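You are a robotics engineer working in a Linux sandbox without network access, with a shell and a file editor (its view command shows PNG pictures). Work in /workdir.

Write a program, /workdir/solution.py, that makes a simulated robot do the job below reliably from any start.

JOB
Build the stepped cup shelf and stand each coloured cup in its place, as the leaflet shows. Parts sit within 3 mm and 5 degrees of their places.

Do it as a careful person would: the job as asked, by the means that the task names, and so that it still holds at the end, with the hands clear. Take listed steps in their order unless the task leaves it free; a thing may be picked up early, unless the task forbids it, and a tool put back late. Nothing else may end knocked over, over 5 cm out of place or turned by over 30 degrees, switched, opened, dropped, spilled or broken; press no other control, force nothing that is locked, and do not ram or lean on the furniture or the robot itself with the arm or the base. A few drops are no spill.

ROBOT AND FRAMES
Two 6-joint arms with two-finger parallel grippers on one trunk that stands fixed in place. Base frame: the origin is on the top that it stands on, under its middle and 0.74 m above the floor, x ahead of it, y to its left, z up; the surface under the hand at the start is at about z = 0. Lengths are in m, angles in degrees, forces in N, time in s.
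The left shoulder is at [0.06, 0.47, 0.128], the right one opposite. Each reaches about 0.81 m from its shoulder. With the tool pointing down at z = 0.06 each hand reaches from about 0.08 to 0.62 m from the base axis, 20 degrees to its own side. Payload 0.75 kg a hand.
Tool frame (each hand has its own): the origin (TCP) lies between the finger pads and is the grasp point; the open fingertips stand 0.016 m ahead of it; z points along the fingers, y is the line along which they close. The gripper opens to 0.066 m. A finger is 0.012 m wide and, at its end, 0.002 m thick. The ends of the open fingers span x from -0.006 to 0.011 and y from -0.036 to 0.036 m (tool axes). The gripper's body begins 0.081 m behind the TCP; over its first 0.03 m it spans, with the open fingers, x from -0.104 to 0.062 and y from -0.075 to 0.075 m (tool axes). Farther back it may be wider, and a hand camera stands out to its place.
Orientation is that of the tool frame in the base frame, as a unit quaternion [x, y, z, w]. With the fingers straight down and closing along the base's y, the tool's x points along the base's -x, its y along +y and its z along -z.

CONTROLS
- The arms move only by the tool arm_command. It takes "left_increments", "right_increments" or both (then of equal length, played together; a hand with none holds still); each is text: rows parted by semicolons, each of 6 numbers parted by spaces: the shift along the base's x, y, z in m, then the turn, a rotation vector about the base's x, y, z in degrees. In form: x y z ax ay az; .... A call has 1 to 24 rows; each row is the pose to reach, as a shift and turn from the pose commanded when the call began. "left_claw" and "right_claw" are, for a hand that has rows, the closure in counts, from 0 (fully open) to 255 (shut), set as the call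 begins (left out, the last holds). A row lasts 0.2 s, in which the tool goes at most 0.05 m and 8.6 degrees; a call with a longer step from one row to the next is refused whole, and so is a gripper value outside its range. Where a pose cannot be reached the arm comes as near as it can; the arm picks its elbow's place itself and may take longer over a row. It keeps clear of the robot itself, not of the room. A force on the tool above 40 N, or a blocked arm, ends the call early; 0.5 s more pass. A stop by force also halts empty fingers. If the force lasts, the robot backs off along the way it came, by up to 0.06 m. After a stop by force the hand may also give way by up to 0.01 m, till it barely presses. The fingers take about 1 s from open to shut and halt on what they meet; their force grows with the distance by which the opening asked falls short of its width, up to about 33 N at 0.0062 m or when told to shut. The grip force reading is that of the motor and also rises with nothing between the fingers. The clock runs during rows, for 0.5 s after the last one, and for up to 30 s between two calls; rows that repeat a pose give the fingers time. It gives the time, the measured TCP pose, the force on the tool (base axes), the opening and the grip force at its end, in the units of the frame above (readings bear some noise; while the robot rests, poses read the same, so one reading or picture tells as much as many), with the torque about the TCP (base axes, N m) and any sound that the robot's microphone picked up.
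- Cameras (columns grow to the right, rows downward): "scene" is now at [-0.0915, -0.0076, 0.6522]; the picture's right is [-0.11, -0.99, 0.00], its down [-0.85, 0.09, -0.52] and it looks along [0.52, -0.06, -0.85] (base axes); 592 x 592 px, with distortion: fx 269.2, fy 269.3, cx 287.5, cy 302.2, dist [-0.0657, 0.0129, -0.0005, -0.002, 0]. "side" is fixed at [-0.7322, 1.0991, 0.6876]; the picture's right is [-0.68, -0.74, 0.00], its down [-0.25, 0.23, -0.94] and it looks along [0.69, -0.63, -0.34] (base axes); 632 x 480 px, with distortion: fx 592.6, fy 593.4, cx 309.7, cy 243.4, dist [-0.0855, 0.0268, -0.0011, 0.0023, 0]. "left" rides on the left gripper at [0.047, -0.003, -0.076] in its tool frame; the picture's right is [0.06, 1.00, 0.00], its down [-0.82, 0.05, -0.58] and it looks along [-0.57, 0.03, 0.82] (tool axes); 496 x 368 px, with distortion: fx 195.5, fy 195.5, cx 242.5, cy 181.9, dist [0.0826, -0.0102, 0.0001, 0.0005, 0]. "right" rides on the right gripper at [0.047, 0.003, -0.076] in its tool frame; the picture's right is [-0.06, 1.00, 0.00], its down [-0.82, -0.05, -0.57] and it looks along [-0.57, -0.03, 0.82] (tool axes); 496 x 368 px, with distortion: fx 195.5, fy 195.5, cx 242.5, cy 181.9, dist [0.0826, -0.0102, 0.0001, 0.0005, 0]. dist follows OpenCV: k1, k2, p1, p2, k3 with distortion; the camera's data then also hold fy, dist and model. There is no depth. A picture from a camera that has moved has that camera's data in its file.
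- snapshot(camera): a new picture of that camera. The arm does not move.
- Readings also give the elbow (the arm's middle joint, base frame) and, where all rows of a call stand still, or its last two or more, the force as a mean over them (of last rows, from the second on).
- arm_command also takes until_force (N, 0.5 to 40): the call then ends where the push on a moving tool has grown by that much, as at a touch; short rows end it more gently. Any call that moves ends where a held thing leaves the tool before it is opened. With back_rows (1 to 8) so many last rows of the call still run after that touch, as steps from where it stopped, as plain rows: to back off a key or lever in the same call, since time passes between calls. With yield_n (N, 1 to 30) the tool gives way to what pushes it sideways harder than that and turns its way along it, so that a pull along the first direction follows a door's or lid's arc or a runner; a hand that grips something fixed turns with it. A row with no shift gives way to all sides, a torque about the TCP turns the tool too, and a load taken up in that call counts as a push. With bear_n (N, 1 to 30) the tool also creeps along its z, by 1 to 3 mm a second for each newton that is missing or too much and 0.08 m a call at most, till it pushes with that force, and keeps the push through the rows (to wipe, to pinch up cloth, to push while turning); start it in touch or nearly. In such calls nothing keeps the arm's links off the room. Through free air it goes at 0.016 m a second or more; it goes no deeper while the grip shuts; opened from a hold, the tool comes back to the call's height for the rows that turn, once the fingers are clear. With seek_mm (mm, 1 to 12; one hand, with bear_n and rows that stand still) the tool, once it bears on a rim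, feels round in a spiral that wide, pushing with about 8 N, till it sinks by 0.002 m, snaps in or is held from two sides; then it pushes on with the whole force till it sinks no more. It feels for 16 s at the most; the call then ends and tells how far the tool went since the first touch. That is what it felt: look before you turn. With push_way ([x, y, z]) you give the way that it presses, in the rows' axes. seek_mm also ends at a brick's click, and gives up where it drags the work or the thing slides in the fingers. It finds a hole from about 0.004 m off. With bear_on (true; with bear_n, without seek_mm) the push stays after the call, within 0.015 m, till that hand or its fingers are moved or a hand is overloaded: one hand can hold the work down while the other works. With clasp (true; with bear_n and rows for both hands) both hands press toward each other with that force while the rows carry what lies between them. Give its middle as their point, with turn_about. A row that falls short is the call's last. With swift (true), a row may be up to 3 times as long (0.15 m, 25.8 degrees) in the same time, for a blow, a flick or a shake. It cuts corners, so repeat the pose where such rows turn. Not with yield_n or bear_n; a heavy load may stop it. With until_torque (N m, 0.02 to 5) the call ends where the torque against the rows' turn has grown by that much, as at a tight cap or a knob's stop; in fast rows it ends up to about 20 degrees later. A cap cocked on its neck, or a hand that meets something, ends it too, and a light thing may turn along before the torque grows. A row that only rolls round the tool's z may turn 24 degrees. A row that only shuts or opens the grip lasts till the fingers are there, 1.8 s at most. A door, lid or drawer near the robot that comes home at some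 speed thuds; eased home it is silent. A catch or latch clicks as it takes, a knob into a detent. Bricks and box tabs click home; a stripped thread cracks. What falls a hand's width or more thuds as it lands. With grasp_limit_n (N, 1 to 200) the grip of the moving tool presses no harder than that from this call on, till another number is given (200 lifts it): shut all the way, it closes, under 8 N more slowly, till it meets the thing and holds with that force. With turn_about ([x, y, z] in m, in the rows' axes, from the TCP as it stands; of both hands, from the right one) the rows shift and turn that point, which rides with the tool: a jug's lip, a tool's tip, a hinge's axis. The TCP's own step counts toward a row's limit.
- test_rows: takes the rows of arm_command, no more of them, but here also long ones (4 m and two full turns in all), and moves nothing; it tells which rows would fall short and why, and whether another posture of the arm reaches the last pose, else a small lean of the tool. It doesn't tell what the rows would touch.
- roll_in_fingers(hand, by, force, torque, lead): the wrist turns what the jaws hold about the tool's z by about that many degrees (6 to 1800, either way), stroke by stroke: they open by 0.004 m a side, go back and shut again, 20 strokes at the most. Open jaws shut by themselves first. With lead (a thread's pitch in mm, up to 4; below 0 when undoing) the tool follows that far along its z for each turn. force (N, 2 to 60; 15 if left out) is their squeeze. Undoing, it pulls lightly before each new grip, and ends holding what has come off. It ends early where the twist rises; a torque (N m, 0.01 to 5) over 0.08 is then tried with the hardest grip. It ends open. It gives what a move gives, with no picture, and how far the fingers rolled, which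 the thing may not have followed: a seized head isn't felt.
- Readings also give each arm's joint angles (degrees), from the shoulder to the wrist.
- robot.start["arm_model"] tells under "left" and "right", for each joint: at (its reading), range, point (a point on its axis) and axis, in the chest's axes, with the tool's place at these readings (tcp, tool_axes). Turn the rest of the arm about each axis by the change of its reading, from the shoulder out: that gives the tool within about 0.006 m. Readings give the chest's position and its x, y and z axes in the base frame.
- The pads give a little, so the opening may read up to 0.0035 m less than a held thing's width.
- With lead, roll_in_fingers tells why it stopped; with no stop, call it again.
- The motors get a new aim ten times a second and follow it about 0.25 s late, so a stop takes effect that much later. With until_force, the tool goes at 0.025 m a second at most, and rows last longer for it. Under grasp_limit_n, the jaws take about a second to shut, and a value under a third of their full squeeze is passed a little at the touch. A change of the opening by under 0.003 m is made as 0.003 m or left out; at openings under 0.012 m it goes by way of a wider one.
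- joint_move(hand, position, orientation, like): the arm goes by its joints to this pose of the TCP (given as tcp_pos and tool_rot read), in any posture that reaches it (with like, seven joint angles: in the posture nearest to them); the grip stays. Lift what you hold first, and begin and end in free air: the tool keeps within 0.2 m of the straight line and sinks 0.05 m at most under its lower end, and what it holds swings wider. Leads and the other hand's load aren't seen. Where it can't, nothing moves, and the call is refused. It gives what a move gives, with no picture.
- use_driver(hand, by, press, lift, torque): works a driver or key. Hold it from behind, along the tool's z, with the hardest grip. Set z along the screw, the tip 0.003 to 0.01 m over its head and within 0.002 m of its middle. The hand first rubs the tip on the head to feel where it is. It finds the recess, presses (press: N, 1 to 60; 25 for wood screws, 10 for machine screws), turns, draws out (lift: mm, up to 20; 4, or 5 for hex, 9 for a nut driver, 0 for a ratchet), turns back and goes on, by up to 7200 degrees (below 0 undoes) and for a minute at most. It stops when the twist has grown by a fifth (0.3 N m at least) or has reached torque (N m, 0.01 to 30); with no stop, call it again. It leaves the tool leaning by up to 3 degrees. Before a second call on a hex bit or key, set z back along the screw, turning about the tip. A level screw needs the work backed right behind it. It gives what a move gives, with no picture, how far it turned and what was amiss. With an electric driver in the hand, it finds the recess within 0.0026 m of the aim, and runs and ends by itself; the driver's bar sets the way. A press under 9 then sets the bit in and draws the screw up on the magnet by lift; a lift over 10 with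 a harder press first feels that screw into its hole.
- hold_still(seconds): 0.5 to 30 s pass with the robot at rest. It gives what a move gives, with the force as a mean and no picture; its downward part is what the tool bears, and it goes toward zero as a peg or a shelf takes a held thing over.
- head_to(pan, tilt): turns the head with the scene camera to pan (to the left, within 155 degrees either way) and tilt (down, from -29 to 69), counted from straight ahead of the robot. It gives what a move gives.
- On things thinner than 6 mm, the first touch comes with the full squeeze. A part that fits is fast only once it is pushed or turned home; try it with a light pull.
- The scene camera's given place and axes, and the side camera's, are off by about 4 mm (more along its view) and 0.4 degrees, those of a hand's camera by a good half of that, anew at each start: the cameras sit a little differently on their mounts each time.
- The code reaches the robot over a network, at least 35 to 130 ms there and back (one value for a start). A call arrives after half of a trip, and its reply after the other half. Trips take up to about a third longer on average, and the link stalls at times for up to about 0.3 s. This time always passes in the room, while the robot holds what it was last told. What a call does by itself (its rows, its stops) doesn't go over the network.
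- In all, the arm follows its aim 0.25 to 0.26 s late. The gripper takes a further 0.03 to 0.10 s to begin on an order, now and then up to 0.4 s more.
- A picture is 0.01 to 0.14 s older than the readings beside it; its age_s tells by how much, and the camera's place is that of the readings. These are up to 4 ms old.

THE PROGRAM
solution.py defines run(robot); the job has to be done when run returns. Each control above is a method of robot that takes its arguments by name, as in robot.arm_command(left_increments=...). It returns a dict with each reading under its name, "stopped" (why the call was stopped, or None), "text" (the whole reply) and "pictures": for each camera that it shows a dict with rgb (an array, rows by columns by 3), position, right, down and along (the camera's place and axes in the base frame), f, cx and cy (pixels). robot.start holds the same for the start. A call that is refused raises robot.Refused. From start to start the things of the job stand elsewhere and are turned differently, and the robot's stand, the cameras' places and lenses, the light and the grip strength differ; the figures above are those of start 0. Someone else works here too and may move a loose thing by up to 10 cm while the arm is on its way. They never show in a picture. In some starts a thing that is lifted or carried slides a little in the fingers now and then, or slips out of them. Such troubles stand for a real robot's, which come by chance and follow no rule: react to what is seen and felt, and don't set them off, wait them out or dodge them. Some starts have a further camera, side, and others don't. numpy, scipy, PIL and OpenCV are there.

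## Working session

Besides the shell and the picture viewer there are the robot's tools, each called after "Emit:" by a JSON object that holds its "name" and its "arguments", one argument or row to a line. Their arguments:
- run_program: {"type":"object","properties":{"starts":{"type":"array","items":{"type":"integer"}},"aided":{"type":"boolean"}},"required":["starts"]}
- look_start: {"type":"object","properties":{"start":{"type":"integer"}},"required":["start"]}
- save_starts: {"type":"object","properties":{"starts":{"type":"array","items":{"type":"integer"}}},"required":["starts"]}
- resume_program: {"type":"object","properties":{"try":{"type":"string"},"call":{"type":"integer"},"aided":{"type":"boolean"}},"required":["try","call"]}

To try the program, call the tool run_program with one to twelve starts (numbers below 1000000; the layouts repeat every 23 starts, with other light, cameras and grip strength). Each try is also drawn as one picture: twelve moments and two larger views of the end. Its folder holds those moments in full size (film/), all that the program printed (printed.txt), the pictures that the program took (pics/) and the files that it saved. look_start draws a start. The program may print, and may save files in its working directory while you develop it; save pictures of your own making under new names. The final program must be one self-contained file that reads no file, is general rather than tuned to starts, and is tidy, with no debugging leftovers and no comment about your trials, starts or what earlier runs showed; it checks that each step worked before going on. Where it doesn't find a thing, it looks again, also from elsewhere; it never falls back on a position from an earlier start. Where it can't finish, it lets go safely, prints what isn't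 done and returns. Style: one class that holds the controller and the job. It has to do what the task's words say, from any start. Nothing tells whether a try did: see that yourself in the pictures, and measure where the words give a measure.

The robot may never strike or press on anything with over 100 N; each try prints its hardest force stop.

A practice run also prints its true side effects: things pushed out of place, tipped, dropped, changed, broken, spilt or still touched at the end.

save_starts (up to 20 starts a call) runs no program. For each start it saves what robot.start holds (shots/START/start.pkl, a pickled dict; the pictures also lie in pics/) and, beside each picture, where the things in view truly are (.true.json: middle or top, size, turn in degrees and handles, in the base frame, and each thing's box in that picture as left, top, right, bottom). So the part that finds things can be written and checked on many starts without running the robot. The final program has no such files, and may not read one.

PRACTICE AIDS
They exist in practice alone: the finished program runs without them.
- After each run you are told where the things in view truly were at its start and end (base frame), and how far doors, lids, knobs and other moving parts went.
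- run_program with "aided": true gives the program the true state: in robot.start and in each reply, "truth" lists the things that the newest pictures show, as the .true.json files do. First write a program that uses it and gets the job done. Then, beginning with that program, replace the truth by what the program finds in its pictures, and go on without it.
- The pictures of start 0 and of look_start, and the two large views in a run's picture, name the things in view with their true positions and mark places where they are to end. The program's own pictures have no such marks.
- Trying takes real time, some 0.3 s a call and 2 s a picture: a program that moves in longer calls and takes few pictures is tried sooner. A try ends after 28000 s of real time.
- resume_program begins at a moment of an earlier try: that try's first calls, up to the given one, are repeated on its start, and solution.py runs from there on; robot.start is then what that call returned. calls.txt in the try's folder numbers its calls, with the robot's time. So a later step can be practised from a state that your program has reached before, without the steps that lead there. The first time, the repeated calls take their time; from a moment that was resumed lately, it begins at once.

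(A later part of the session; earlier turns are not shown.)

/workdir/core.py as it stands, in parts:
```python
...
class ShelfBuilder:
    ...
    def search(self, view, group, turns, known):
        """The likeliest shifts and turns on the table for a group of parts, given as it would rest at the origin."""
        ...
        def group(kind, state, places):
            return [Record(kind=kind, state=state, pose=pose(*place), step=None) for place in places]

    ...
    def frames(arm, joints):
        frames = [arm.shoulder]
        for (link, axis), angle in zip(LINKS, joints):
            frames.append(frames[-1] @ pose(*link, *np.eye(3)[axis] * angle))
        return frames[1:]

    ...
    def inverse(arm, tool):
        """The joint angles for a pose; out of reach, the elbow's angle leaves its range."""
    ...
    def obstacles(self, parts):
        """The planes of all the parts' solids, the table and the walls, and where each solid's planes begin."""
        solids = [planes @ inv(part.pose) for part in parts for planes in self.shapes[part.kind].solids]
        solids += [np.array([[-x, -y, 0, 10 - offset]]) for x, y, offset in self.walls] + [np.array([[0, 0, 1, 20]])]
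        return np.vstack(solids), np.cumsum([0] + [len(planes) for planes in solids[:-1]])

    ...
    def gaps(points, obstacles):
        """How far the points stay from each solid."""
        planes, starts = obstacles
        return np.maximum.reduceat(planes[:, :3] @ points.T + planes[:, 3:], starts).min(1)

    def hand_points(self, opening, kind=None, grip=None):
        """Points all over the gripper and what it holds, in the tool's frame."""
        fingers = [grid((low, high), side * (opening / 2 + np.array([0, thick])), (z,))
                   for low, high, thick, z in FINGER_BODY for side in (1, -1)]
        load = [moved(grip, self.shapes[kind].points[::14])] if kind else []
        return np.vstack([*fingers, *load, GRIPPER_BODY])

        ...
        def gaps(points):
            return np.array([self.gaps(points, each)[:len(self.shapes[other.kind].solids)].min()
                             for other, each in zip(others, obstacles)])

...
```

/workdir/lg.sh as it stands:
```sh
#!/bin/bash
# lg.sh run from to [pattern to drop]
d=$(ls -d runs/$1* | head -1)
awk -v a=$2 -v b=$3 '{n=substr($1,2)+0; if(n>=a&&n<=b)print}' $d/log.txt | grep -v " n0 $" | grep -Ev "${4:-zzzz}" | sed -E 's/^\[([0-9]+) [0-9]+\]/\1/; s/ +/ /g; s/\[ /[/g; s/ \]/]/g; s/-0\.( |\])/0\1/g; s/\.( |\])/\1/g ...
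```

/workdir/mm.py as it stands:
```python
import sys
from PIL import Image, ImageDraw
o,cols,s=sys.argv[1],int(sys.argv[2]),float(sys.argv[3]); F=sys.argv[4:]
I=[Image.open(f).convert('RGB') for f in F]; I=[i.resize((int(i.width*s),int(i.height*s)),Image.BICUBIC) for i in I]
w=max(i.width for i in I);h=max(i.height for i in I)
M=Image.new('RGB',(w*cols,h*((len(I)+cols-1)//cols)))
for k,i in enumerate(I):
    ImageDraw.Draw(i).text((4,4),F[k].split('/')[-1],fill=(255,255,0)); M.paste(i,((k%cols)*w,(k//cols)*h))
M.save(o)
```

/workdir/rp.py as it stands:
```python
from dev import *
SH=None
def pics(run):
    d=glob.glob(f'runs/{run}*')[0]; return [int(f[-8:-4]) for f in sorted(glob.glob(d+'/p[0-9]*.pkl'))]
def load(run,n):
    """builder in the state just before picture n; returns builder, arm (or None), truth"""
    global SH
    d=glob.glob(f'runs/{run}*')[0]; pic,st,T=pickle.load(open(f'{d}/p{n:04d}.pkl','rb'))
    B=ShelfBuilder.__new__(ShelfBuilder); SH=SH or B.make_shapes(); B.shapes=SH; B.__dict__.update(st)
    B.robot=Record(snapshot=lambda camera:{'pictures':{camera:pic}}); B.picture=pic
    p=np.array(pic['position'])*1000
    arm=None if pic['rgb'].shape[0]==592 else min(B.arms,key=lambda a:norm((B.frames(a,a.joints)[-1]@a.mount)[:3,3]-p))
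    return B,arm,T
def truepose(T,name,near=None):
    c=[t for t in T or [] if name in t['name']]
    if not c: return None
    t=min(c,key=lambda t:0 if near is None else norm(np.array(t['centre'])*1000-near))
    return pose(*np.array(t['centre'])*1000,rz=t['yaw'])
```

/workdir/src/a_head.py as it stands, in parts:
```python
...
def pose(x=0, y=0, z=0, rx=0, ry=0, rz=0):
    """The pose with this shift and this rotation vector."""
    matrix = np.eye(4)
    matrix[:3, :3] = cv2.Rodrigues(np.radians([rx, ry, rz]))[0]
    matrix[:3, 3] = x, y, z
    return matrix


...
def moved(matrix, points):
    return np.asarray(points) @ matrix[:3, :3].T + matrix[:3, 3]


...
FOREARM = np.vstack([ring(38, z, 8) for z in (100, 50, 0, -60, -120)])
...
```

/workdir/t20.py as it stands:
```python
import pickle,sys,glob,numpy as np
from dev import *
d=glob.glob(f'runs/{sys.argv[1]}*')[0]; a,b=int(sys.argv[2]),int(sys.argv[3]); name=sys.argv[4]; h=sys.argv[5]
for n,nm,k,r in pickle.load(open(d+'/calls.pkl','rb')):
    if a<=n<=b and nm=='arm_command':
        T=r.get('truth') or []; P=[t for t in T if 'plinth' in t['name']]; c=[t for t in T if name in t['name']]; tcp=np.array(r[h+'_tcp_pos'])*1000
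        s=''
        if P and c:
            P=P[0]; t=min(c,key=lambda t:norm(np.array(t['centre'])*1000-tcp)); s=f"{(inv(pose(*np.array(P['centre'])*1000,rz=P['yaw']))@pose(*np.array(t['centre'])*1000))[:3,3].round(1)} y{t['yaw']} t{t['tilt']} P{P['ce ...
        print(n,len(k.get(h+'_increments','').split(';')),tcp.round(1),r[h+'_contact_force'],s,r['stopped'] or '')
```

```bash
cd /workdir && sed -E 's/ +/ /g; s/\. /,/g; s/\.\]/]/g; s/; no clear.*//; s/short by.*//; s/row [0-9]+: //' runs/016_start1/log.txt | cut -c1-140 | head -84; tail -1 runs/016_start1/log.txt | grep -o "'range': [^]]*]" | tr '\n' ' '
```

```text
self z20 l-30 r0 21 [ 170,-470,20] [ 0,-6,149,0,67,0] (the arm would meet the robot's body; 
self z20 l-30 r90 18 [ 200,-470,20] [ 0,-1,143,0,68,90] (the arm would meet the robot's body; 
self z20 l-30 r-120 18 [ 200,-470,20] [ 0,-1,143,0,68,-120] (the arm would meet the robot's body; 
self z20 l0 r0 19 [ 190,-470,20] [ 0,-29,161,0,48,0] (the arm would meet the robot's body; 
self z20 l0 r90 16 [ 220,-470,20] [ 0,-22,156,0,46,90] (the arm would meet the robot's body; 
self z20 l0 r-120 15 [ 230,-470,20] [ 0,-19,154,0,45,-120] (the arm would meet the robot's body; 
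self z20 l30 r0 12 [ 260,-470,20] [ 0,-30,169,0,12,0] (the arm would meet the robot's body; 
self z20 l30 r90 10 [ 280,-470,20] [ 0,-24,165,0,9,90] (the arm would meet the robot's body; 
self z20 l30 r-120 10 [ 280,-470,20] [ 0,-24,165,0,9,-120] (the arm would meet the robot's body; 
self z70 l-30 r0 20 [ 180,-470,70] [ 0,-13,143,0,81,0] (the arm would meet the robot's body; 
self z70 l-30 r90 18 [ 200,-470,70] [ 0,-10,139,0,81,90] (the arm would meet the robot's body; 
self z70 l-30 r-120 18 [ 200,-470,70] [ 0,-10,139,0,81,-120] (the arm would meet the robot's body; 
self z70 l0 r0 20 [ 180,-470,70] [ 0,-41,156,0,66,0] (the arm would meet the robot's body; 
self z70 l0 r90 17 [ 210,-470,70] [ 0,-33,151,0,62,90] (the arm would meet the robot's body; 
self z70 l0 r-120 17 [ 210,-470,70] [ 0,-33,151,0,62,-120] (the arm would meet the robot's body; 
self z70 l30 r0 17 [ 210,-470,70] [ 0,-63,167,0,46,0] (the arm would meet the robot's body; 
self z70 l30 r90 14 [ 240,-470,70] [ 0,-51,164,0,36,90] (the arm would meet the robot's body; 
self z70 l30 r-120 14 [ 240,-470,70] [ 0,-51,164,0,36,-120] (the arm would meet the robot's body; 
self z200 l-30 r0 -1 [ 150,-470,200] [ 0,-32,130,0,112,0] h
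self z200 l-30 r90 -1 [ 150,-470,200] [ 0,-32,130,0,112,90] h
self z200 l-30 r-120 -1 [ 150,-470,200] [ 0,-32,130,0,112,-120] h
self z200 l0 r0 -1 [ 150,-470,200] [ 0,-54,135,0,99,0] h
self z200 l0 r90 -1 [ 150,-470,200] [ 0,-54,135,0,99,90] h
self z200 l0 r-120 -1 [ 150,-470,200] [ 0,-54,135,0,99,-120] h
self z200 l30 r0 -1 [ 150,-470,200] [180,-74,143,-0,140,180] h
self z200 l30 r90 -1 [ 150,-470,200] [180,-74,143,-0,140,-90] h
self z200 l30 r-120 -1 [ 150,-470,200] [180,-74,143,-0,140,60] h
self z300 l-30 r0 0 [ 380,-470,300] [ 0,13,64,0,133,0] (joint 5 at its end (1 is at the shoulder); 
self z300 l-30 r90 0 [ 380,-470,300] [ 0,13,64,0,133,90] (joint 5 at its end (1 is at the shoulder); 
self z300 l-30 r-120 0 [ 380,-470,300] [ 0,13,64,0,133,-120] (joint 5 at its end (1 is at the shoulder); 
self z300 l0 r0 -1 [ 150,-470,300] [ 0,-48,113,0,115,0] h
self z300 l0 r90 -1 [ 150,-470,300] [ 0,-48,113,0,115,90] h
self z300 l0 r-120 -1 [ 150,-470,300] [ 0,-48,113,0,115,-120] h
self z300 l30 r0 -1 [ 150,-470,300] [180,-64,122,-0,152,180] h
self z300 l30 r90 -1 [ 150,-470,300] [180,-64,122,-0,152,-90] h
self z300 l30 r-120 -1 [ 150,-470,300] [180,-64,122,-0,152,60] h
postx z20 l0 r0 13 [100,0,20] [85,31,86,-0,63,5] (the arm would meet the robot's body; 
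posty z20 l0 r0 13 [ 0,-130,20] [100,11,119,-0,50,5] (the arm would meet the robot's body; 
postx z20 l0 r90 15 [80,0,20] [88,30,87,-0,63,98] (the arm would meet the robot's body; 
posty z20 l0 r90 16 [ 0,-100,20] [ 99,15,112,-0,53,94] (the arm would meet the robot's body; 
postx z20 l0 r-90 12 [110,0,20] [ 84,31,86,-0,63,-86] (the arm would meet the robot's body; 
posty z20 l0 r-90 0 [ 0,-260,20] [106,-10,145,-0,45,-79] (joint 6 at its end (1 is at the shoulder); 
postx z20 l0 r160 13 [100,0,20] [ 85,31,86,-0,63,165] (the arm would meet the robot's body; 
posty z20 l0 r160 18 [ 0,-80,20] [ 99,18,107,-0,54,164] (the arm would meet the robot's body; 
postx z20 l30 r0 13 [100,0,20] [ 87,18,114,-10,18,16] (the arm would meet the robot's body; 
posty z20 l30 r0 21 [ 0,-50,20] [ 99,11,125,-9,14,12] (the arm would meet the robot's body; 
postx z20 l30 r90 15 [80,0,20] [ 90,18,114,-15,19,113] (the arm would meet the robot's body; 
posty z20 l30 r90 0 [ 0,-260,20] [115,-24,165,-44,14,150] (the arm would meet the robot's body; 
postx z20 l30 r-90 12 [110,0,20] [ 85,18,114,-8,18,-78] (the arm would meet the robot's body; 
posty z20 l30 r-90 0 [ 0,-260,20] [115,-24,165,-44,14,-30] (joint 6 at its end (1 is at the shoulder); 
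postx z20 l30 r160 12 [110,0,20] [ 85,18,114,-8,18,172] (the arm would meet the robot's body; 
posty z20 l30 r160 0 [ 0,-260,20] [ 115,-24,165,-44,14,-140] (the arm would meet the robot's body; 
postx z100 l0 r0 16 [ 70,0,100] [89,25,80,-0,75,9] (the arm would meet the robot's body; 
posty z100 l0 r0 14 [ 0,-120,100] [100,4,110,-0,66,5] (the arm would meet the robot's body; 
postx z100 l0 r90 19 [ 40,0,100] [ 92,25,80,-0,75,102] (the arm would meet the robot's body; 
posty z100 l0 r90 18 [ 0,-80,100] [ 99,11,101,-0,68,94] (the arm would meet the robot's body; 
postx z100 l0 r-90 14 [ 90,0,100] [ 86,25,80,-0,76,-84] (the arm would meet the robot's body; 
posty z100 l0 r-90 0 [ 0,-260,100] [106,-21,137,-0,64,-79] (joint 6 at its end (1 is at the shoulder); 
postx z100 l0 r160 17 [ 60,0,100] [ 90,25,80,-0,75,170] (the arm would meet the robot's body; 
posty z100 l0 r160 19 [ 0,-70,100] [ 99,13,98,-0,69,164] (the arm would meet the robot's body; 
postx z100 l30 r0 16 [ 70,0,100] [ 91,9,109,-10,33,18] (the arm would meet the robot's body; 
posty z100 l30 r0 23 [ 0,-30,100] [ 99,5,115,-4,30,6] (the arm would meet the robot's body; 
postx z100 l30 r90 19 [ 40,0,100] [ 96,10,108,-14,34,116] (the arm would meet the robot's body; 
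posty z100 l30 r90 21 [ 0,-50,100] [ 99,1,119,-4,29,97] (the arm would meet the robot's body; 
postx z100 l30 r-90 15 [ 80,0,100] [ 90,9,109,-9,33,-74] (the arm would meet the robot's body; 
posty z100 l30 r-90 0 [ 0,-260,100] [115,-41,155,-16,39,-60] (joint 6 at its end (1 is at the shoulder); 
postx z100 l30 r160 16 [ 70,0,100] [ 91,9,109,-10,33,178] (the arm would meet the robot's body; 
posty z100 l30 r160 0 [ 0,-260,100] [ 115,-41,155,-16,39,-170] (joint 6 at its end (1 is at the shoulder); 
postx z230 l0 r0 21 [ 20,0,230] [ 95,24,56,-0,100,15] (the arm would meet the robot's body; 
posty z230 l0 r0 23 [ 0,-30,230] [98,17,66,-0,96,3] (the arm would meet the robot's body; 
postx z230 l0 r90 23 [ 0,0,230] [ 97,25,55,-0,100,107] (the arm would meet the robot's body; 
posty z230 l0 r90 -1 [ 0,-30,230] [98,17,66,-0,96,93] h
postx z230 l0 r-90 19 [ 40,0,230] [ 92,24,57,-0,100,-78] (the arm would meet the robot's body; 
posty z230 l0 r-90 0 [ 0,-260,230] [106,-27,115,-0,91,-79] (joint 6 at its end (1 is at the shoulder); 
postx z230 l0 r160 21 [ 20,0,230] [ 95,24,56,-0,100,175] (the arm would meet the robot's body; 
posty z230 l0 r160 -1 [ 0,-30,230] [ 98,17,66,-0,96,163] h
postx z230 l30 r0 21 [ 20,0,230] [ 99,3,91,-11,58,22] (the arm would meet the robot's body; 
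posty z230 l30 r0 -1 [ 0,-30,230] [99,-3,98,-2,55,4] h
postx z230 l30 r90 -1 [ 0,0,230] [102,4,90,-13,59,116] h
posty z230 l30 r90 -1 [ 0,-30,230] [99,-3,98,-2,55,94] h
postx z230 l30 r-90 19 [ 40,0,230] [ 96,3,91,-9,57,-71] (the arm would meet the robot's body; 
posty z230 l30 r-90 0 [ 0,-260,230] [115,-47,132,-11,67,-68] (joint 6 at its end (1 is at the shoulder); 
postx z230 l30 r160 19 [ 40,0,230] [ 96,3,91,-9,57,179] (joint 6 at its end (1 is at the shoulder); 
posty z230 l30 r160 0 [ 0,-260,230] [ 115,-47,132,-11,67,-178] (joint 6 at its end (1 is at the shoulder); 
'range': [[-175.0, 175.0] 
```

```bash
cd /workdir && cat > t25.py <<'E'
from rp import *
import re
B,_,_=load('014_start4',pics('014_start4')[20]); arm=B.arms[1]; arm.offsets[:]=0
fixed=[p for p in B.parts if p.kind in('post','foot')]
ob=B.obstacles(fixed); pts=B.hand_points(66)
out={'self':[], 'post':[]}
for l in open('runs/016_start1/log.txt'):
    m=re.match(r'(\w+) z(\d+) l(-?\d+) r(-?\d+) (-?\d+)',l)
    if not m or 'meet' not in l or m.group(5)=='0': continue
    k,z,lean,roll,i=m.group(1),*map(int,m.groups()[1:])
    P={'self':lambda:[pose(60 + r, -470, z) for r in np.linspace(320, 90, 24)],'postx':lambda:[pose(x, 0, z, rz=80) for x in np.linspace(230, 0, 24)],'posty':lambda:[pose(0, -y, z, rz=95) for y in np.linspace(260, 30, 24)]}[k]()
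    T=P[i]@pose(ry=180-lean)@pose(rz=roll); q=B.inverse(arm,T); fr=B.frames(arm,q)
    W=np.vstack([moved(fr[5],pts),moved(fr[3],FOREARM)]); g=B.gaps(W,ob)[:-3]
    out[k[:4]].append(f'{z}/{lean}/{roll}:{g.min():.0f}({g.argmin()})')
for k in out: print(k,*out[k])
E
python3 t25.py
```

```text
self 20/-30/0:-5(5) 20/-30/90:3(5) 20/-30/-120:2(5) 20/0/0:16(6) 20/0/90:10(5) 20/0/-120:18(6) 20/30/0:21(7) 20/30/90:19(5) 20/30/-120:19(5) 70/-30/0:35(5) 70/-30/90:37(6) 70/-30/-120:41(6) 70/0/0:17(7) 70/0/90:30(6) 70/0/-120:22(7) 70/30/0:5(7) 70/30/90:18(6) 70/30/-120:11(6)
post 20/0/0:-7(1) 20/0/0:-7(1) 20/0/90:-8(1) 20/0/90:-9(1) 20/0/-90:-19(1) 20/0/160:-7(1) 20/0/160:-20(1) 20/30/0:-7(1) 20/30/0:-29(1) 20/30/90:-8(1) 20/30/-90:-18(1) 20/30/160:-6(1) 100/0/0:-14(1) 100/0/0:-14(1) 100/0/90:-23(1) 100/0/90:-26(1) 100/0/-90:-15(1) 100/0/160:-22(1) 100/0/160:-19(1) 100/30/0:-13(1) 100/30/0:-29(1) 100/30/90:-22(1) 100/30/90:-23(1) 100/30/-90:-22(1) 100/30/160:-22(1) 230/0/0:-22(1) 230/0/0:-22(1) 230/0/90:-25(1) 230/0/-90:-26(1) 230/0/160:-22(1) 230/30/0:-24(1) 230/30/-90:-21(1)
```

```bash
cd /workdir && F="fit (long|med|white|blue|yell|green|red|short)|TEXT"; ./lg.sh 015_start0 68 84 "$F" | cut -c1-120; echo; ./lg.sh 015_start1 60 70 "$F" | cut -c1-120; echo;  ./lg.sh 015_start6 7 14 "$F" | cut -c1-120
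```

```text
68 claw (17,) w17.6 f 0.1
68 RECOVER
69 follow 1 miss [1.9 -0.7] F [-0.5 -0.4 -3.4]
70 claw (66,) w65.9 f 0.0
72 travel right [188.8 9 220] room 48
73 locate plinth True [(0.22, 0.25), (0.22, 0.23), (0.22, 0.18), (0.15, 0.0)] [665.3 139.3 12]
75 travel right [509.7 -17.6 220] room 72
76 fit plinth 1 m0.08 n27 [-1.6 1.9 0 0 0 0.2]
76 TROUBLE in recover the shelf is not where it was
76 TROUBLE the shelf is not where it was
76 RECOVER
77 claw (66,) w65.9 f 0.1
78 follow 1 miss [19.2 -79.5] F [0.4 0.7 2.5]
79 claw (66,) w65.9 f 0.0
80 travel right [509.7 -17.6 220] room 71
81 locate plinth False [(0.15, 0.0), (0.15, 0.0), (0.15, 0.0), (0.15, 0.0)] [665.3 139.3 12]
83 travel right [280 -480 300] room 69
84 locate plinth True [(0.75, 0.54), (0.76, 0.54)] [162.4 35.4 13.2]

60 follow 1 miss [0.5 -0.3] F [0.4 2.8 4.5]
61 claw (66,) w65.9 f 0.1
62 follow 1 miss [0.4 -0.3] F [0.2 1 -3.1]
62 ===== slide_plinth cpu 18
64 travel left [328.6 115.6 68.5] room 29
65 fit plinth 1 m0.01 n247 [0 -0.1 0 0 0 0]
65 fit plinth 1 m0.03 n323 [-6.5 5.5 -0.1 0 0 -1.2]
65 TROUBLE the shelf is not where it was
65 RECOVER
66 claw (66,) w65.9 f 0.1
67 follow 1 miss [1.7 -0.9] F [-0.1 0.5 -3.5]
68 claw (66,) w65.9 f 0.1
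69 travel left [312.1 -9.7 220.3] room 47
70 locate plinth True [(0.27, 0.51), (0.25, 0.3), (0.21, 0.16), (0.21, 0.15)] [281.7 8.1 11.2]

8 travel right [221.2 -28.2 220] room 136
9 fit fingers 1 m0.32 n65 [3.3 0.6 -3.7 0 0 0]
9 fit plinth 1 m0.45 n40 [7.6 -20 -6.6 -2.6 -0.8 -0.1]
9 fit plinth 1 m0.46 n39 [7.4 -20.1 -6.2 -2.5 -0.8 -0.1]
9 TROUBLE the shelf is not where it was
9 RECOVER
10 claw (66,) w66.1 f 0.1
11 follow 1 miss [1 -2.9] F [0.2 0.9 -3.1]
12 claw (66,) w66.1 f 0.1
13 travel right [221.2 -28.2 220] room 139
14 fit fingers 1 m0.47 n65 [3.8 0.1 -5.7 0 0 0]
14 locate plinth False [(0.15, 0.11), (0.15, 0.09), (0.15, 0.0), (0.15, 0.0)] [228 -9.4 12]
```

```bash
cd /workdir && grep "=====\|TROUBLE\|SITS\|PICK\|locate" runs/015_start0/log.txt | sed -n '24,200p' | grep -v "True \[" | cut -c1-110 | sed -E 's/ +/ /g' | head -60
```

```text
[87 210] ===== slide_plinth cpu 29
[87 210] ===== make_room cpu 29
[87 210] ===== build_in 0 cpu 31
[87 210] PICK upright left lean 20 ease 0.72 [417.7 189.4 42.9]
[126 275] locate upright False [(0.31, 0.15), (0.33, 0.09), (0.32, 0.09), (0.29, 0.06)] [105.4 145.2 52.2]
[129 288] SITS upright False None
[129 288] ===== build_in 0 cpu 39
[129 288] PICK upright left lean 20 ease 0.78 [419.7 238. 43. ]
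[151 325] ===== build_in 1 cpu 40
[151 325] PICK upright left lean 20 ease 0.79 [422.6 288.1 42.9]
[167 358] ===== build_in 2 cpu 42
[167 358] PICK upright left lean 20 ease 1.00 [504.4 183.3 41.9]
[185 387] TROUBLE the left arm did not get there: None
[188 390] ===== build_in 2 cpu 43
[188 390] PICK upright right lean 10 ease 1.00 [ 195.4 -103.3 53.3]
[210 424] ===== build_in 3 cpu 45
[210 424] PICK white left lean 0 ease 0.60 [220.6 260.6 14.2]
[230 462] ===== build_in 4 cpu 47
[230 462] PICK blue left lean 0 ease 0.60 [ 20.7 117.9 14.3]
[246 492] ===== build_in 5 cpu 49
[251 513] PICK long right lean 0 ease 0.81 [ 401.5 -356. 11.1]
[326 611] SITS long False [-2.2 1.4 -2.2 0.5 0. ]
[326 611] ===== build_in 5 cpu 55
[331 628] PICK long left lean 10 ease 0.88 [169.1 25.5 85.7]
[389 693] ===== build_in 6 cpu 60
[389 693] PICK upright left lean 10 ease 1.00 [507.2 230.7 42. ]
[408 724] ===== build_in 7 cpu 61
[408 724] PICK upright left lean 20 ease 0.74 [424.8 335.5 41.2]
[427 758] ===== build_in 8 cpu 63
[427 758] PICK upright left lean 20 ease 1.00 [510.9 282.6 41.8]
[444 787] ===== build_in 9 cpu 65
[444 787] PICK green left lean 0 ease 0.55 [293.8 105. 15.7]
[461 816] ===== build_in 10 cpu 67
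[461 816] PICK yellow left lean 0 ease 0.56 [330.3 387.1 15.6]
[465 830] TROUBLE the yellow part has moved
[468 833] ===== build_in 10 cpu 68
[468 833] PICK yellow left lean 0 ease 0.56 [137.8 297.9 16.2]
[482 859] ===== build_in 11 cpu 70
[487 878] PICK medium right lean 30 ease 0.64 [ 405.3 -537.9 12.8]
[518 927] ===== build_in 12 cpu 74
[518 927] PICK upright left lean 10 ease 1.00 [511.9 331.7 41.3]
[535 962] ===== build_in 13 cpu 75
```

```bash
cd /workdir && python3 mm.py v/m.png 3 0.55 runs/015_start0/o0073.jpg runs/015_start1/o0065.jpg runs/015_start1/o0070.jpg runs/015_start6/o0009.jpg runs/015_start0/o0126.jpg runs/015_start0/o0465.jpg; F="fit (long|med|white|blue|yell|green|red|short)|TEXT|plinth true"; ./lg.sh 015_start0 96 130 "$F|look" | cut -c1-100 | head -60; python3 t20.py 015_start0 100 120 upright left | cut -c1-100
```

```text
96 follow 1 miss [0.4 2.1] F [-0.3 0.1 1.4]
97 claw (0, 200) w56.9 f 33.1
98 follow 1 miss [1.3 0.1] F [0 -0.3 -3.1]
98 PUT upright 
100 travel left [142.3 154.8 104.8] room 26
101 fit upright 1 m0.41 n209 [0 0.1 0.7 0.5 -0.3 0.1]
101 fit upright 1 m0.41 n209 [0 0.1 0.7 0.7 -0.2 0]
101 fit plinth 1 m0.42 n285 [-0.7 0.6 -0.2 0 0.1 0]
101 fit plinth 1 m0.42 n285 [-0.7 0.7 -0.2 0 0.1 0]
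101 held true-est [1 -3.9 0.1] yaw 101/-78.2 tilt 1/0.4
104 settle 3 [0.7 0.6]
105 follow 1 miss [11.8 11.5] F [1.2 -0.1 17.8]
107 fit upright 1 m0.42 n195 [-1.6 0 0.9 -0.1 10.9 -0.1]
107 fit upright 1 m0.43 n194 [-1.5 0 0.8 -0.1 11.1 -0.2]
107 fit plinth 1 m0.44 n292 [-0.1 -0.1 0.1 0 0.1 0]
107 fit plinth 1 m0.44 n292 [-0.1 0 0.2 0 0 0.1]
107 held true-est [1.9 -4.1 1] yaw 101/-78.6 tilt 12/10.9
110 settle 3 [0.8 -0.8]
111 follow 1 miss [12.1 9.9] F [-0.8 0.1 15.4]
113 fit upright 1 m0.39 n192 [-1.8 0 1.7 -0.5 13.2 0.4]
113 fit upright 1 m0.43 n199 [-1.4 0 1.4 -0.5 14.3 0.7]
113 fit plinth 1 m0.58 n149 [-0.8 0.2 -0.6 0 0 0]
113 fit plinth 1 m0.60 n147 [-1.1 0.6 -0.2 0 0 0.2]
113 held true-est [0.5 -4 -0.2] yaw 102/-78.2 tilt 16/13.0
118 settle 5 [29.5 -5.9]
119 follow 1 miss [40.3 2.7] F [-0.1 -0.9 5.6]
120 claw (66,) w65.9 f 0.0
121 follow 1 miss [3.8 -4.8] F [1.1 0.9 -1.2]
122 fit plinth 1 m0.64 n60 [-0.2 0.6 0.2 0.1 0 0.1]
122 fit upright 1 m0.06 n180 [0.2 -1.4 -0.1 1.1 0.2 0.2]
124 fit plinth 1 m0.67 n68 [0.1 -0.1 0.1 0 0 0]
124 fit upright 1 m0.06 n172 [0 1 -0.4 -0.4 0.2 -0.1]
126 fit plinth 1 m0.52 n69 [0 0.1 0.1 0 0 0]
126 fit upright 1 m0.04 n212 [-0.1 2.1 2.5 -1.7 -0.1 0]
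126 locate upright False [(0.31, 0.15), (0.33, 0.09), (0.32, 0.09), (0.29, 0.06)] [105.4 145.2 52.2]
128 travel left [280 480 300] room 28
129 locate upright True [(0.47, 0.33), (0.42, 0.19)] [75.1 151.1 6.1]
129 SITS upright False None
129 ===== build_in 0 cpu 39
129 PICK upright left lean 20 ease 0.78 [419.7 238 43]
100 18 [138.4 154.9 106.5] [1.0, -5.2, 0.2] [-130.8   -2.1   76. ] y101.0 t1 P[0.165, 0.024]-79.0 
102 2 [139.  156.6  85.6] [0.3, -1.4, 2.2] [-131.8   -1.9   55. ] y101.0 t1 P[0.165, 0.024]-79.0 
103 1 [139.9 156.   87.3] [0.4, 0.0, -4.5] [-131.6   -0.9   56. ] y101.0 t1 P[0.165, 0.024]-79.0 
104 1 [140.7 154.9  87.9] [0.3, -1.4, 2.3] [-129.4   -0.3   57. ] y101.0 t1 P[0.165, 0.024]-79.0 
105 5 [142.9 146.1  79.7] [1.2, -0.1, 17.8] [-121.4   -0.9   51. ] y101.0 t10 P[0.165, 0.024]-79.0 
106 3 [139.8 155.8 105.9] [0.9, 0.1, -4.3] [-132.6   -0.7   77. ] y101.0 t12 P[0.165, 0.024]-79.0 
108 3 [139.2 156.5  85.2] [0.8, -5.4, -0.9] [-131.    -3.1   56. ] y101.0 t1 P[0.165, 0.024]-79.0 
109 1 [140.4 157.2  85.5] [-0.5, 0.6, -2.8] [-130.8   -2.1   56. ] y101.0 t2 P[0.165, 0.024]-79.0 
110 1 [140.6 157.5  85.5] [0.7, -0.2, -4.5] [-131.8   -1.9   56. ] y101.0 t2 P[0.165, 0.024]-79.0 
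111 5 [143.3 147.2  77. ] [-0.8, 0.1, 15.4] [-121.6   -1.8   50. ] y102.0 t14 P[0.165, 0.024]-79.0 
112 3 [141.5 157.3 103.4] [-0.6, 1.0, -4.4] [-132.6   -0.7   76. ] y102.0 t15 P[0.165, 0.024]-79.0 
114 4 [120.4 163.3  79.6] [2.9, 0.9, 8.8] [-141.9  -22.3   52. ] y97.0 t9 P[0.165, 0.024]-79.0 
115 2 [119.6 163.6  79.5] [3.0, -4.4, 4.5] [-142.1  -23.3   52. ] y97.0 t8 P[0.165, 0.024]-79.0 
116 2 [119.1 163.2  79.4] [2.9, 0.7, 10.1] [-142.1  -23.3   52. ] y97.0 t9 P[0.165, 0.024]-79.0 
117 2 [117.6 163.6  79.3] [2.5, 2.6, 10.1] [-142.4  -25.3   51. ] y97.0 t9 P[0.165, 0.024]-79.0 
118 2 [116.9 163.4  79.1] [2.5, 0.2, 11.4] [-142.4  -25.3   51. ] y97.0 t9 P[0.165, 0.024]-79.0 
119 8 [107.1 148.   70. ] [-0.1, -0.9, 5.6] [-130.8  -38.8   45. ] y85.0 t35 P[0.165, 0.024]-79.0 
120 1 [107.3 148.   69.8] [-0.1, -0.2, -0.8] [-126.7  -65.     8. ] y-169.0 t90 P[0.165, 0.024]-79.0
```

View /workdir/v/m.png

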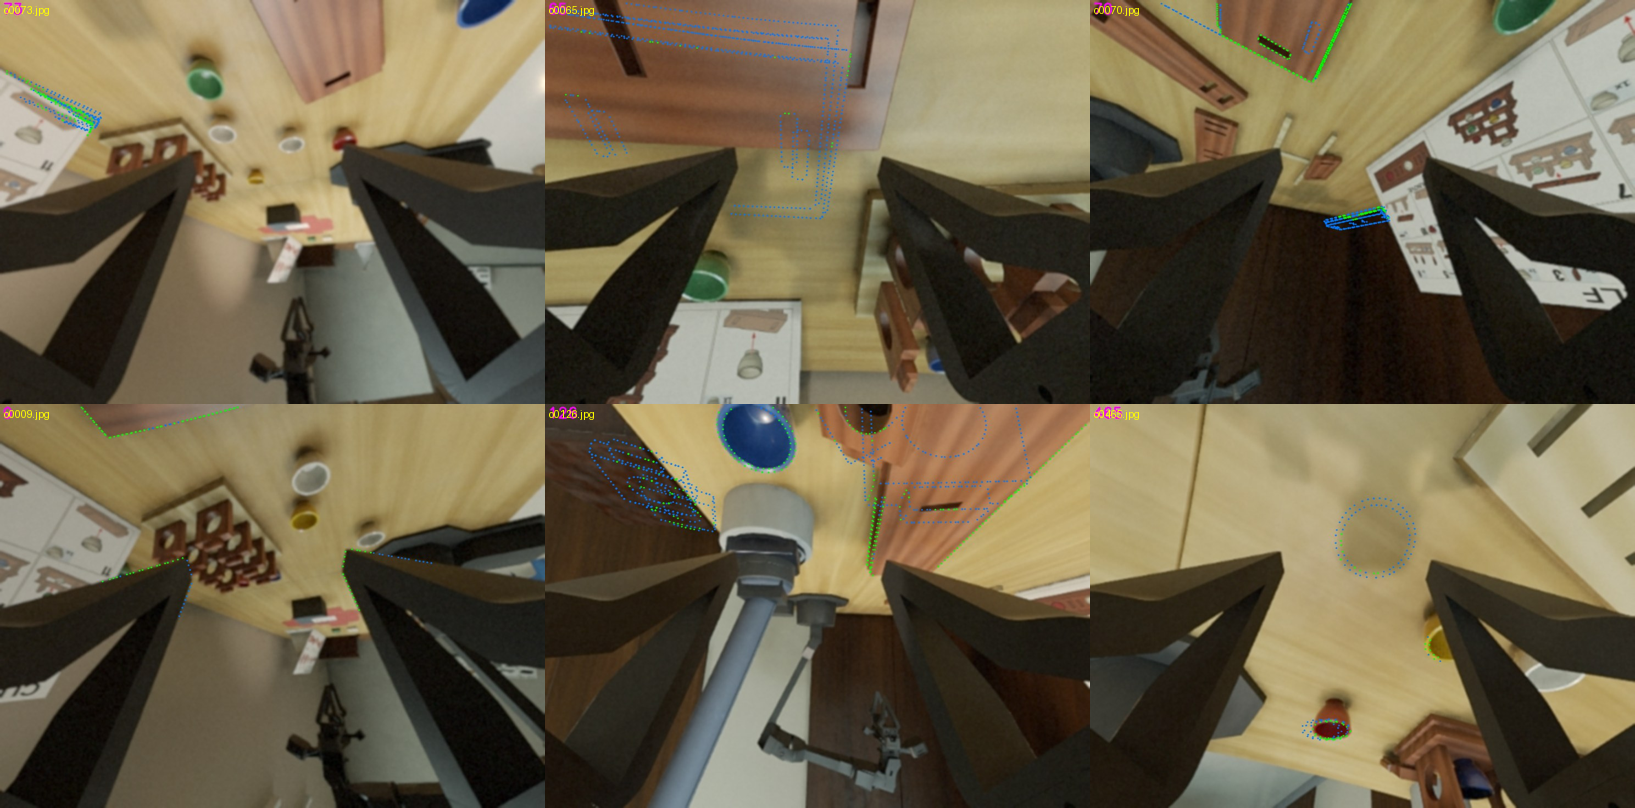

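```bash
cd /workdir && cat > t26.py <<'E'
"""offers per placement"""
import sys,glob,re,collections
st=collections.defaultdict(list)
for d in sorted(glob.glob(f'runs/{sys.argv[1]}*')):
    cur=None; row=[]
    for l in open(d+'/log.txt'):
        m=re.search(r'\[(\d+) \d+\] PUT (\w+) $',l)
        if m: cur=[m.group(2),0,int(m.group(1))]
        elif cur and '  settle' in l: cur[1]+=1
        elif cur and ('claw' in l or 'TROUBLE' in l):
            k=cur[0] if cur[0] in('upright','long','medium','short') else 'cup'
            st[k].append(cur[1]); 
            if cur[1]>(2 if k=='cup' else 1): row.append(f'{cur[0]}@{cur[2]}x{cur[1]}')
            cur=None
    print(d[5:],*row)
for k,v in st.items(): print(k,sorted(collections.Counter(v).items()))
E
python3 t26.py 015;  F="fit (upr|med|white|blue|yell|green|red|short)|TEXT|look"; ./lg.sh 015_start0 260 290 "$F" | cut -c1-100 | head -32; python3 t20.py 015_start0 262 326 long right | awk '$2>=4' | cut -c1-100
```

```text
015_start0 upright@98x3 long@259x7 long@338x6 medium@496x2
015_start1 long@232x4
015_start2 upright@427x2
015_start3 upright@148x4 upright@223x2 upright@331x4 upright@374x9 upright@454x4 short@704x8
015_start5 long@201x2 upright@354x4
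015_start6 upright@263x2 upright@306x2
015_start7 long@244x2
015_start8 upright@278x6
upright [(1, 58), (2, 4), (3, 1), (4, 4), (6, 1), (9, 1)]
cup [(0, 6), (1, 18), (2, 27)]
long [(1, 4), (2, 2), (4, 1), (6, 1), (7, 1)]
medium [(1, 5), (2, 1)]
short [(0, 4), (1, 5), (8, 1)]
261 travel right [95 14.3 131.6] room 24
262 fit long 1 m0.54 n266 [0.6 0.4 0.2 0.2 -0.1 0]
262 fit long 1 m0.54 n266 [0.6 0.4 0.2 0.3 -0.1 0]
262 plinth true-est [-0.6 -3.4 0 -0.3]
262 held true-est [1.5 -4.7 1.3] yaw -78/-77.9 tilt 0/0.2
268 settle 5 [0.6 -0.2]
269 follow 1 miss [3.8 12.3] F [-0.6 3.9 14.8]
271 fit long 1 m0.55 n261 [0 0 0.2 0 -1.3 0.1]
271 fit long 1 m0.55 n261 [0 0 0.2 0.1 -1.3 0.1]
271 plinth true-est [-0.6 -3.3 0 -0.3]
271 held true-est [1.4 -4.7 1.8] yaw -79/-78.7 tilt 2/1.8
277 settle 5 [1.5 -1]
278 follow 1 miss [4.2 12.5] F [0.8 6 14]
280 fit long 1 m0.56 n259 [0 0 -2.6 -0.1 -0.9 0]
280 fit long 1 m0.56 n259 [0 0 -2.6 -0.3 -0.9 0]
280 plinth true-est [-0.6 -3.2 0 -0.3]
280 held true-est [1.3 -4.7 1.8] yaw -79/-78.6 tilt 1/1.1
286 settle 5 [0.4 -0.8]
287 follow 1 miss [3.7 12.1] F [0 3.2 12.1]
289 fit long 1 m0.56 n255 [0.1 0 0.3 0.1 -1.1 -0.1]
289 fit long 1 m0.55 n255 [0.1 0 0.3 0.2 -1.1 -0.1]
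289 plinth true-est [-0.6 -3.1 0 -0.3]
289 held true-est [0.6 -4.1 2.1] yaw -79/-78.6 tilt 1/1.1
263 6 [167.1  21.  123.1] [-1.2, -9.0, -3.4] [  2.4  -3.5 104. ] y-79.0 t0 P[0.165, 0.024]-79.0 
269 5 [168.4  25.6 103.6] [-0.6, 3.9, 14.8] [-2.2 -0.6 85. ] y-79.0 t1 P[0.165, 0.024]-79.0 
270 8 [101.    7.6 124. ] [1.5, 9.5, -0.6] [  3.3 -72.  106. ] y-79.0 t2 P[0.165, 0.024]-79.0 
272 5 [169.5  20.3 120.5] [-1.8, -8.7, -3.5] [  3.9  -0.8 102. ] y-79.0 t0 P[0.165, 0.024]-79.0 
278 5 [168.3  25.8 103.6] [0.8, 6.0, 14.0] [-2.2 -0.6 85. ] y-79.0 t0 P[0.165, 0.024]-79.0 
279 8 [ 97.7   6.1 125.7] [1.1, 9.8, -1.7] [  3.7 -75.1 105. ] y-79.0 t1 P[0.165, 0.024]-79.0 
281 5 [167.5  19.6 124.6] [-3.4, -7.5, -3.3] [  3.5  -2.7 104. ] y-79.0 t0 P[0.165, 0.024]-79.0 
287 5 [165.8  24.8 105.8] [0.0, 3.2, 12.1] [-1.7 -3.7 85. ] y-79.0 t1 P[0.165, 0.024]-79.0 
288 7 [ 93.5   7.4 129.1] [0.6, 9.0, -1.4] [  1.  -78.6 108. ] y-79.0 t1 P[0.165, 0.024]-79.0 
290 6 [167.6  21.7 124.4] [-2.9, -9.2, -3.4] [  1.6  -2.3 103. ] y-79.0 t0 P[0.165, 0.024]-79.0 
296 5 [168.8  26.  105.9] [-0.5, 4.5, 14.7] [-3.1 -0.4 85. ] y-79.0 t0 P[0.165, 0.024]-79.0 
297 8 [ 96.4   5.7 130.8] [1.5, 9.3, -1.5] [  3.5 -76.1 111. ] y-79.0 t1 P[0.165, 0.024]-79.0 
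299 6 [169.2  18.9 125.9] [-1.9, -7.0, -1.6] [  3.9  -0.8 105. ] y-79.0 t0 P[0.165, 0.024]-79.0 
305 5 [168.5  23.4 105.5] [1.5, 3.3, 13.2] [-1.2 -0.8 85. ] y-79.0 t1 P[0.165, 0.024]-79.0 
306 8 [ 95.9   6.8 129.7] [0.9, 9.4, -0.8] [  1.4 -76.7 110. ] y-79.0 t1 P[0.165, 0.024]-79.0 
308 6 [164.8  22.5 124.1] [-2.4, -8.9, -2.9] [  0.   -5.1 104. ] y-79.0 t0 P[0.165, 0.024]-79.0 
314 5 [165.9  27.2 105.3] [-2.0, 2.7, 11.7] [-5.7 -3.  85. ] y-79.0 t0 P[0.165, 0.024]-79.0 
315 8 [ 98.6   6.9 128.8] [1.0, 9.3, -1.1] [  2.  -73.7 109. ] y-79.0 t1 P[0.165, 0.024]-79.0 
317 5 [170.1  19.4 124. ] [-2.5, -7.7, -3.1] [  4.1   0.2 104. ] y-79.0 t0 P[0.165, 0.024]-79.0 
323 5 [169.3  21.3  94.5] [1.2, 2.1, 3.3] [ 1.  -0.2 74. ] y-79.0 t0 P[0.165, 0.024]-79.0 
325 5 [167.5  19.5 143.9] [0.6, 0.8, -3.2] [-0.  0. 74.] y-79.0 t0 P[0.165, 0.024]-79.0 
```

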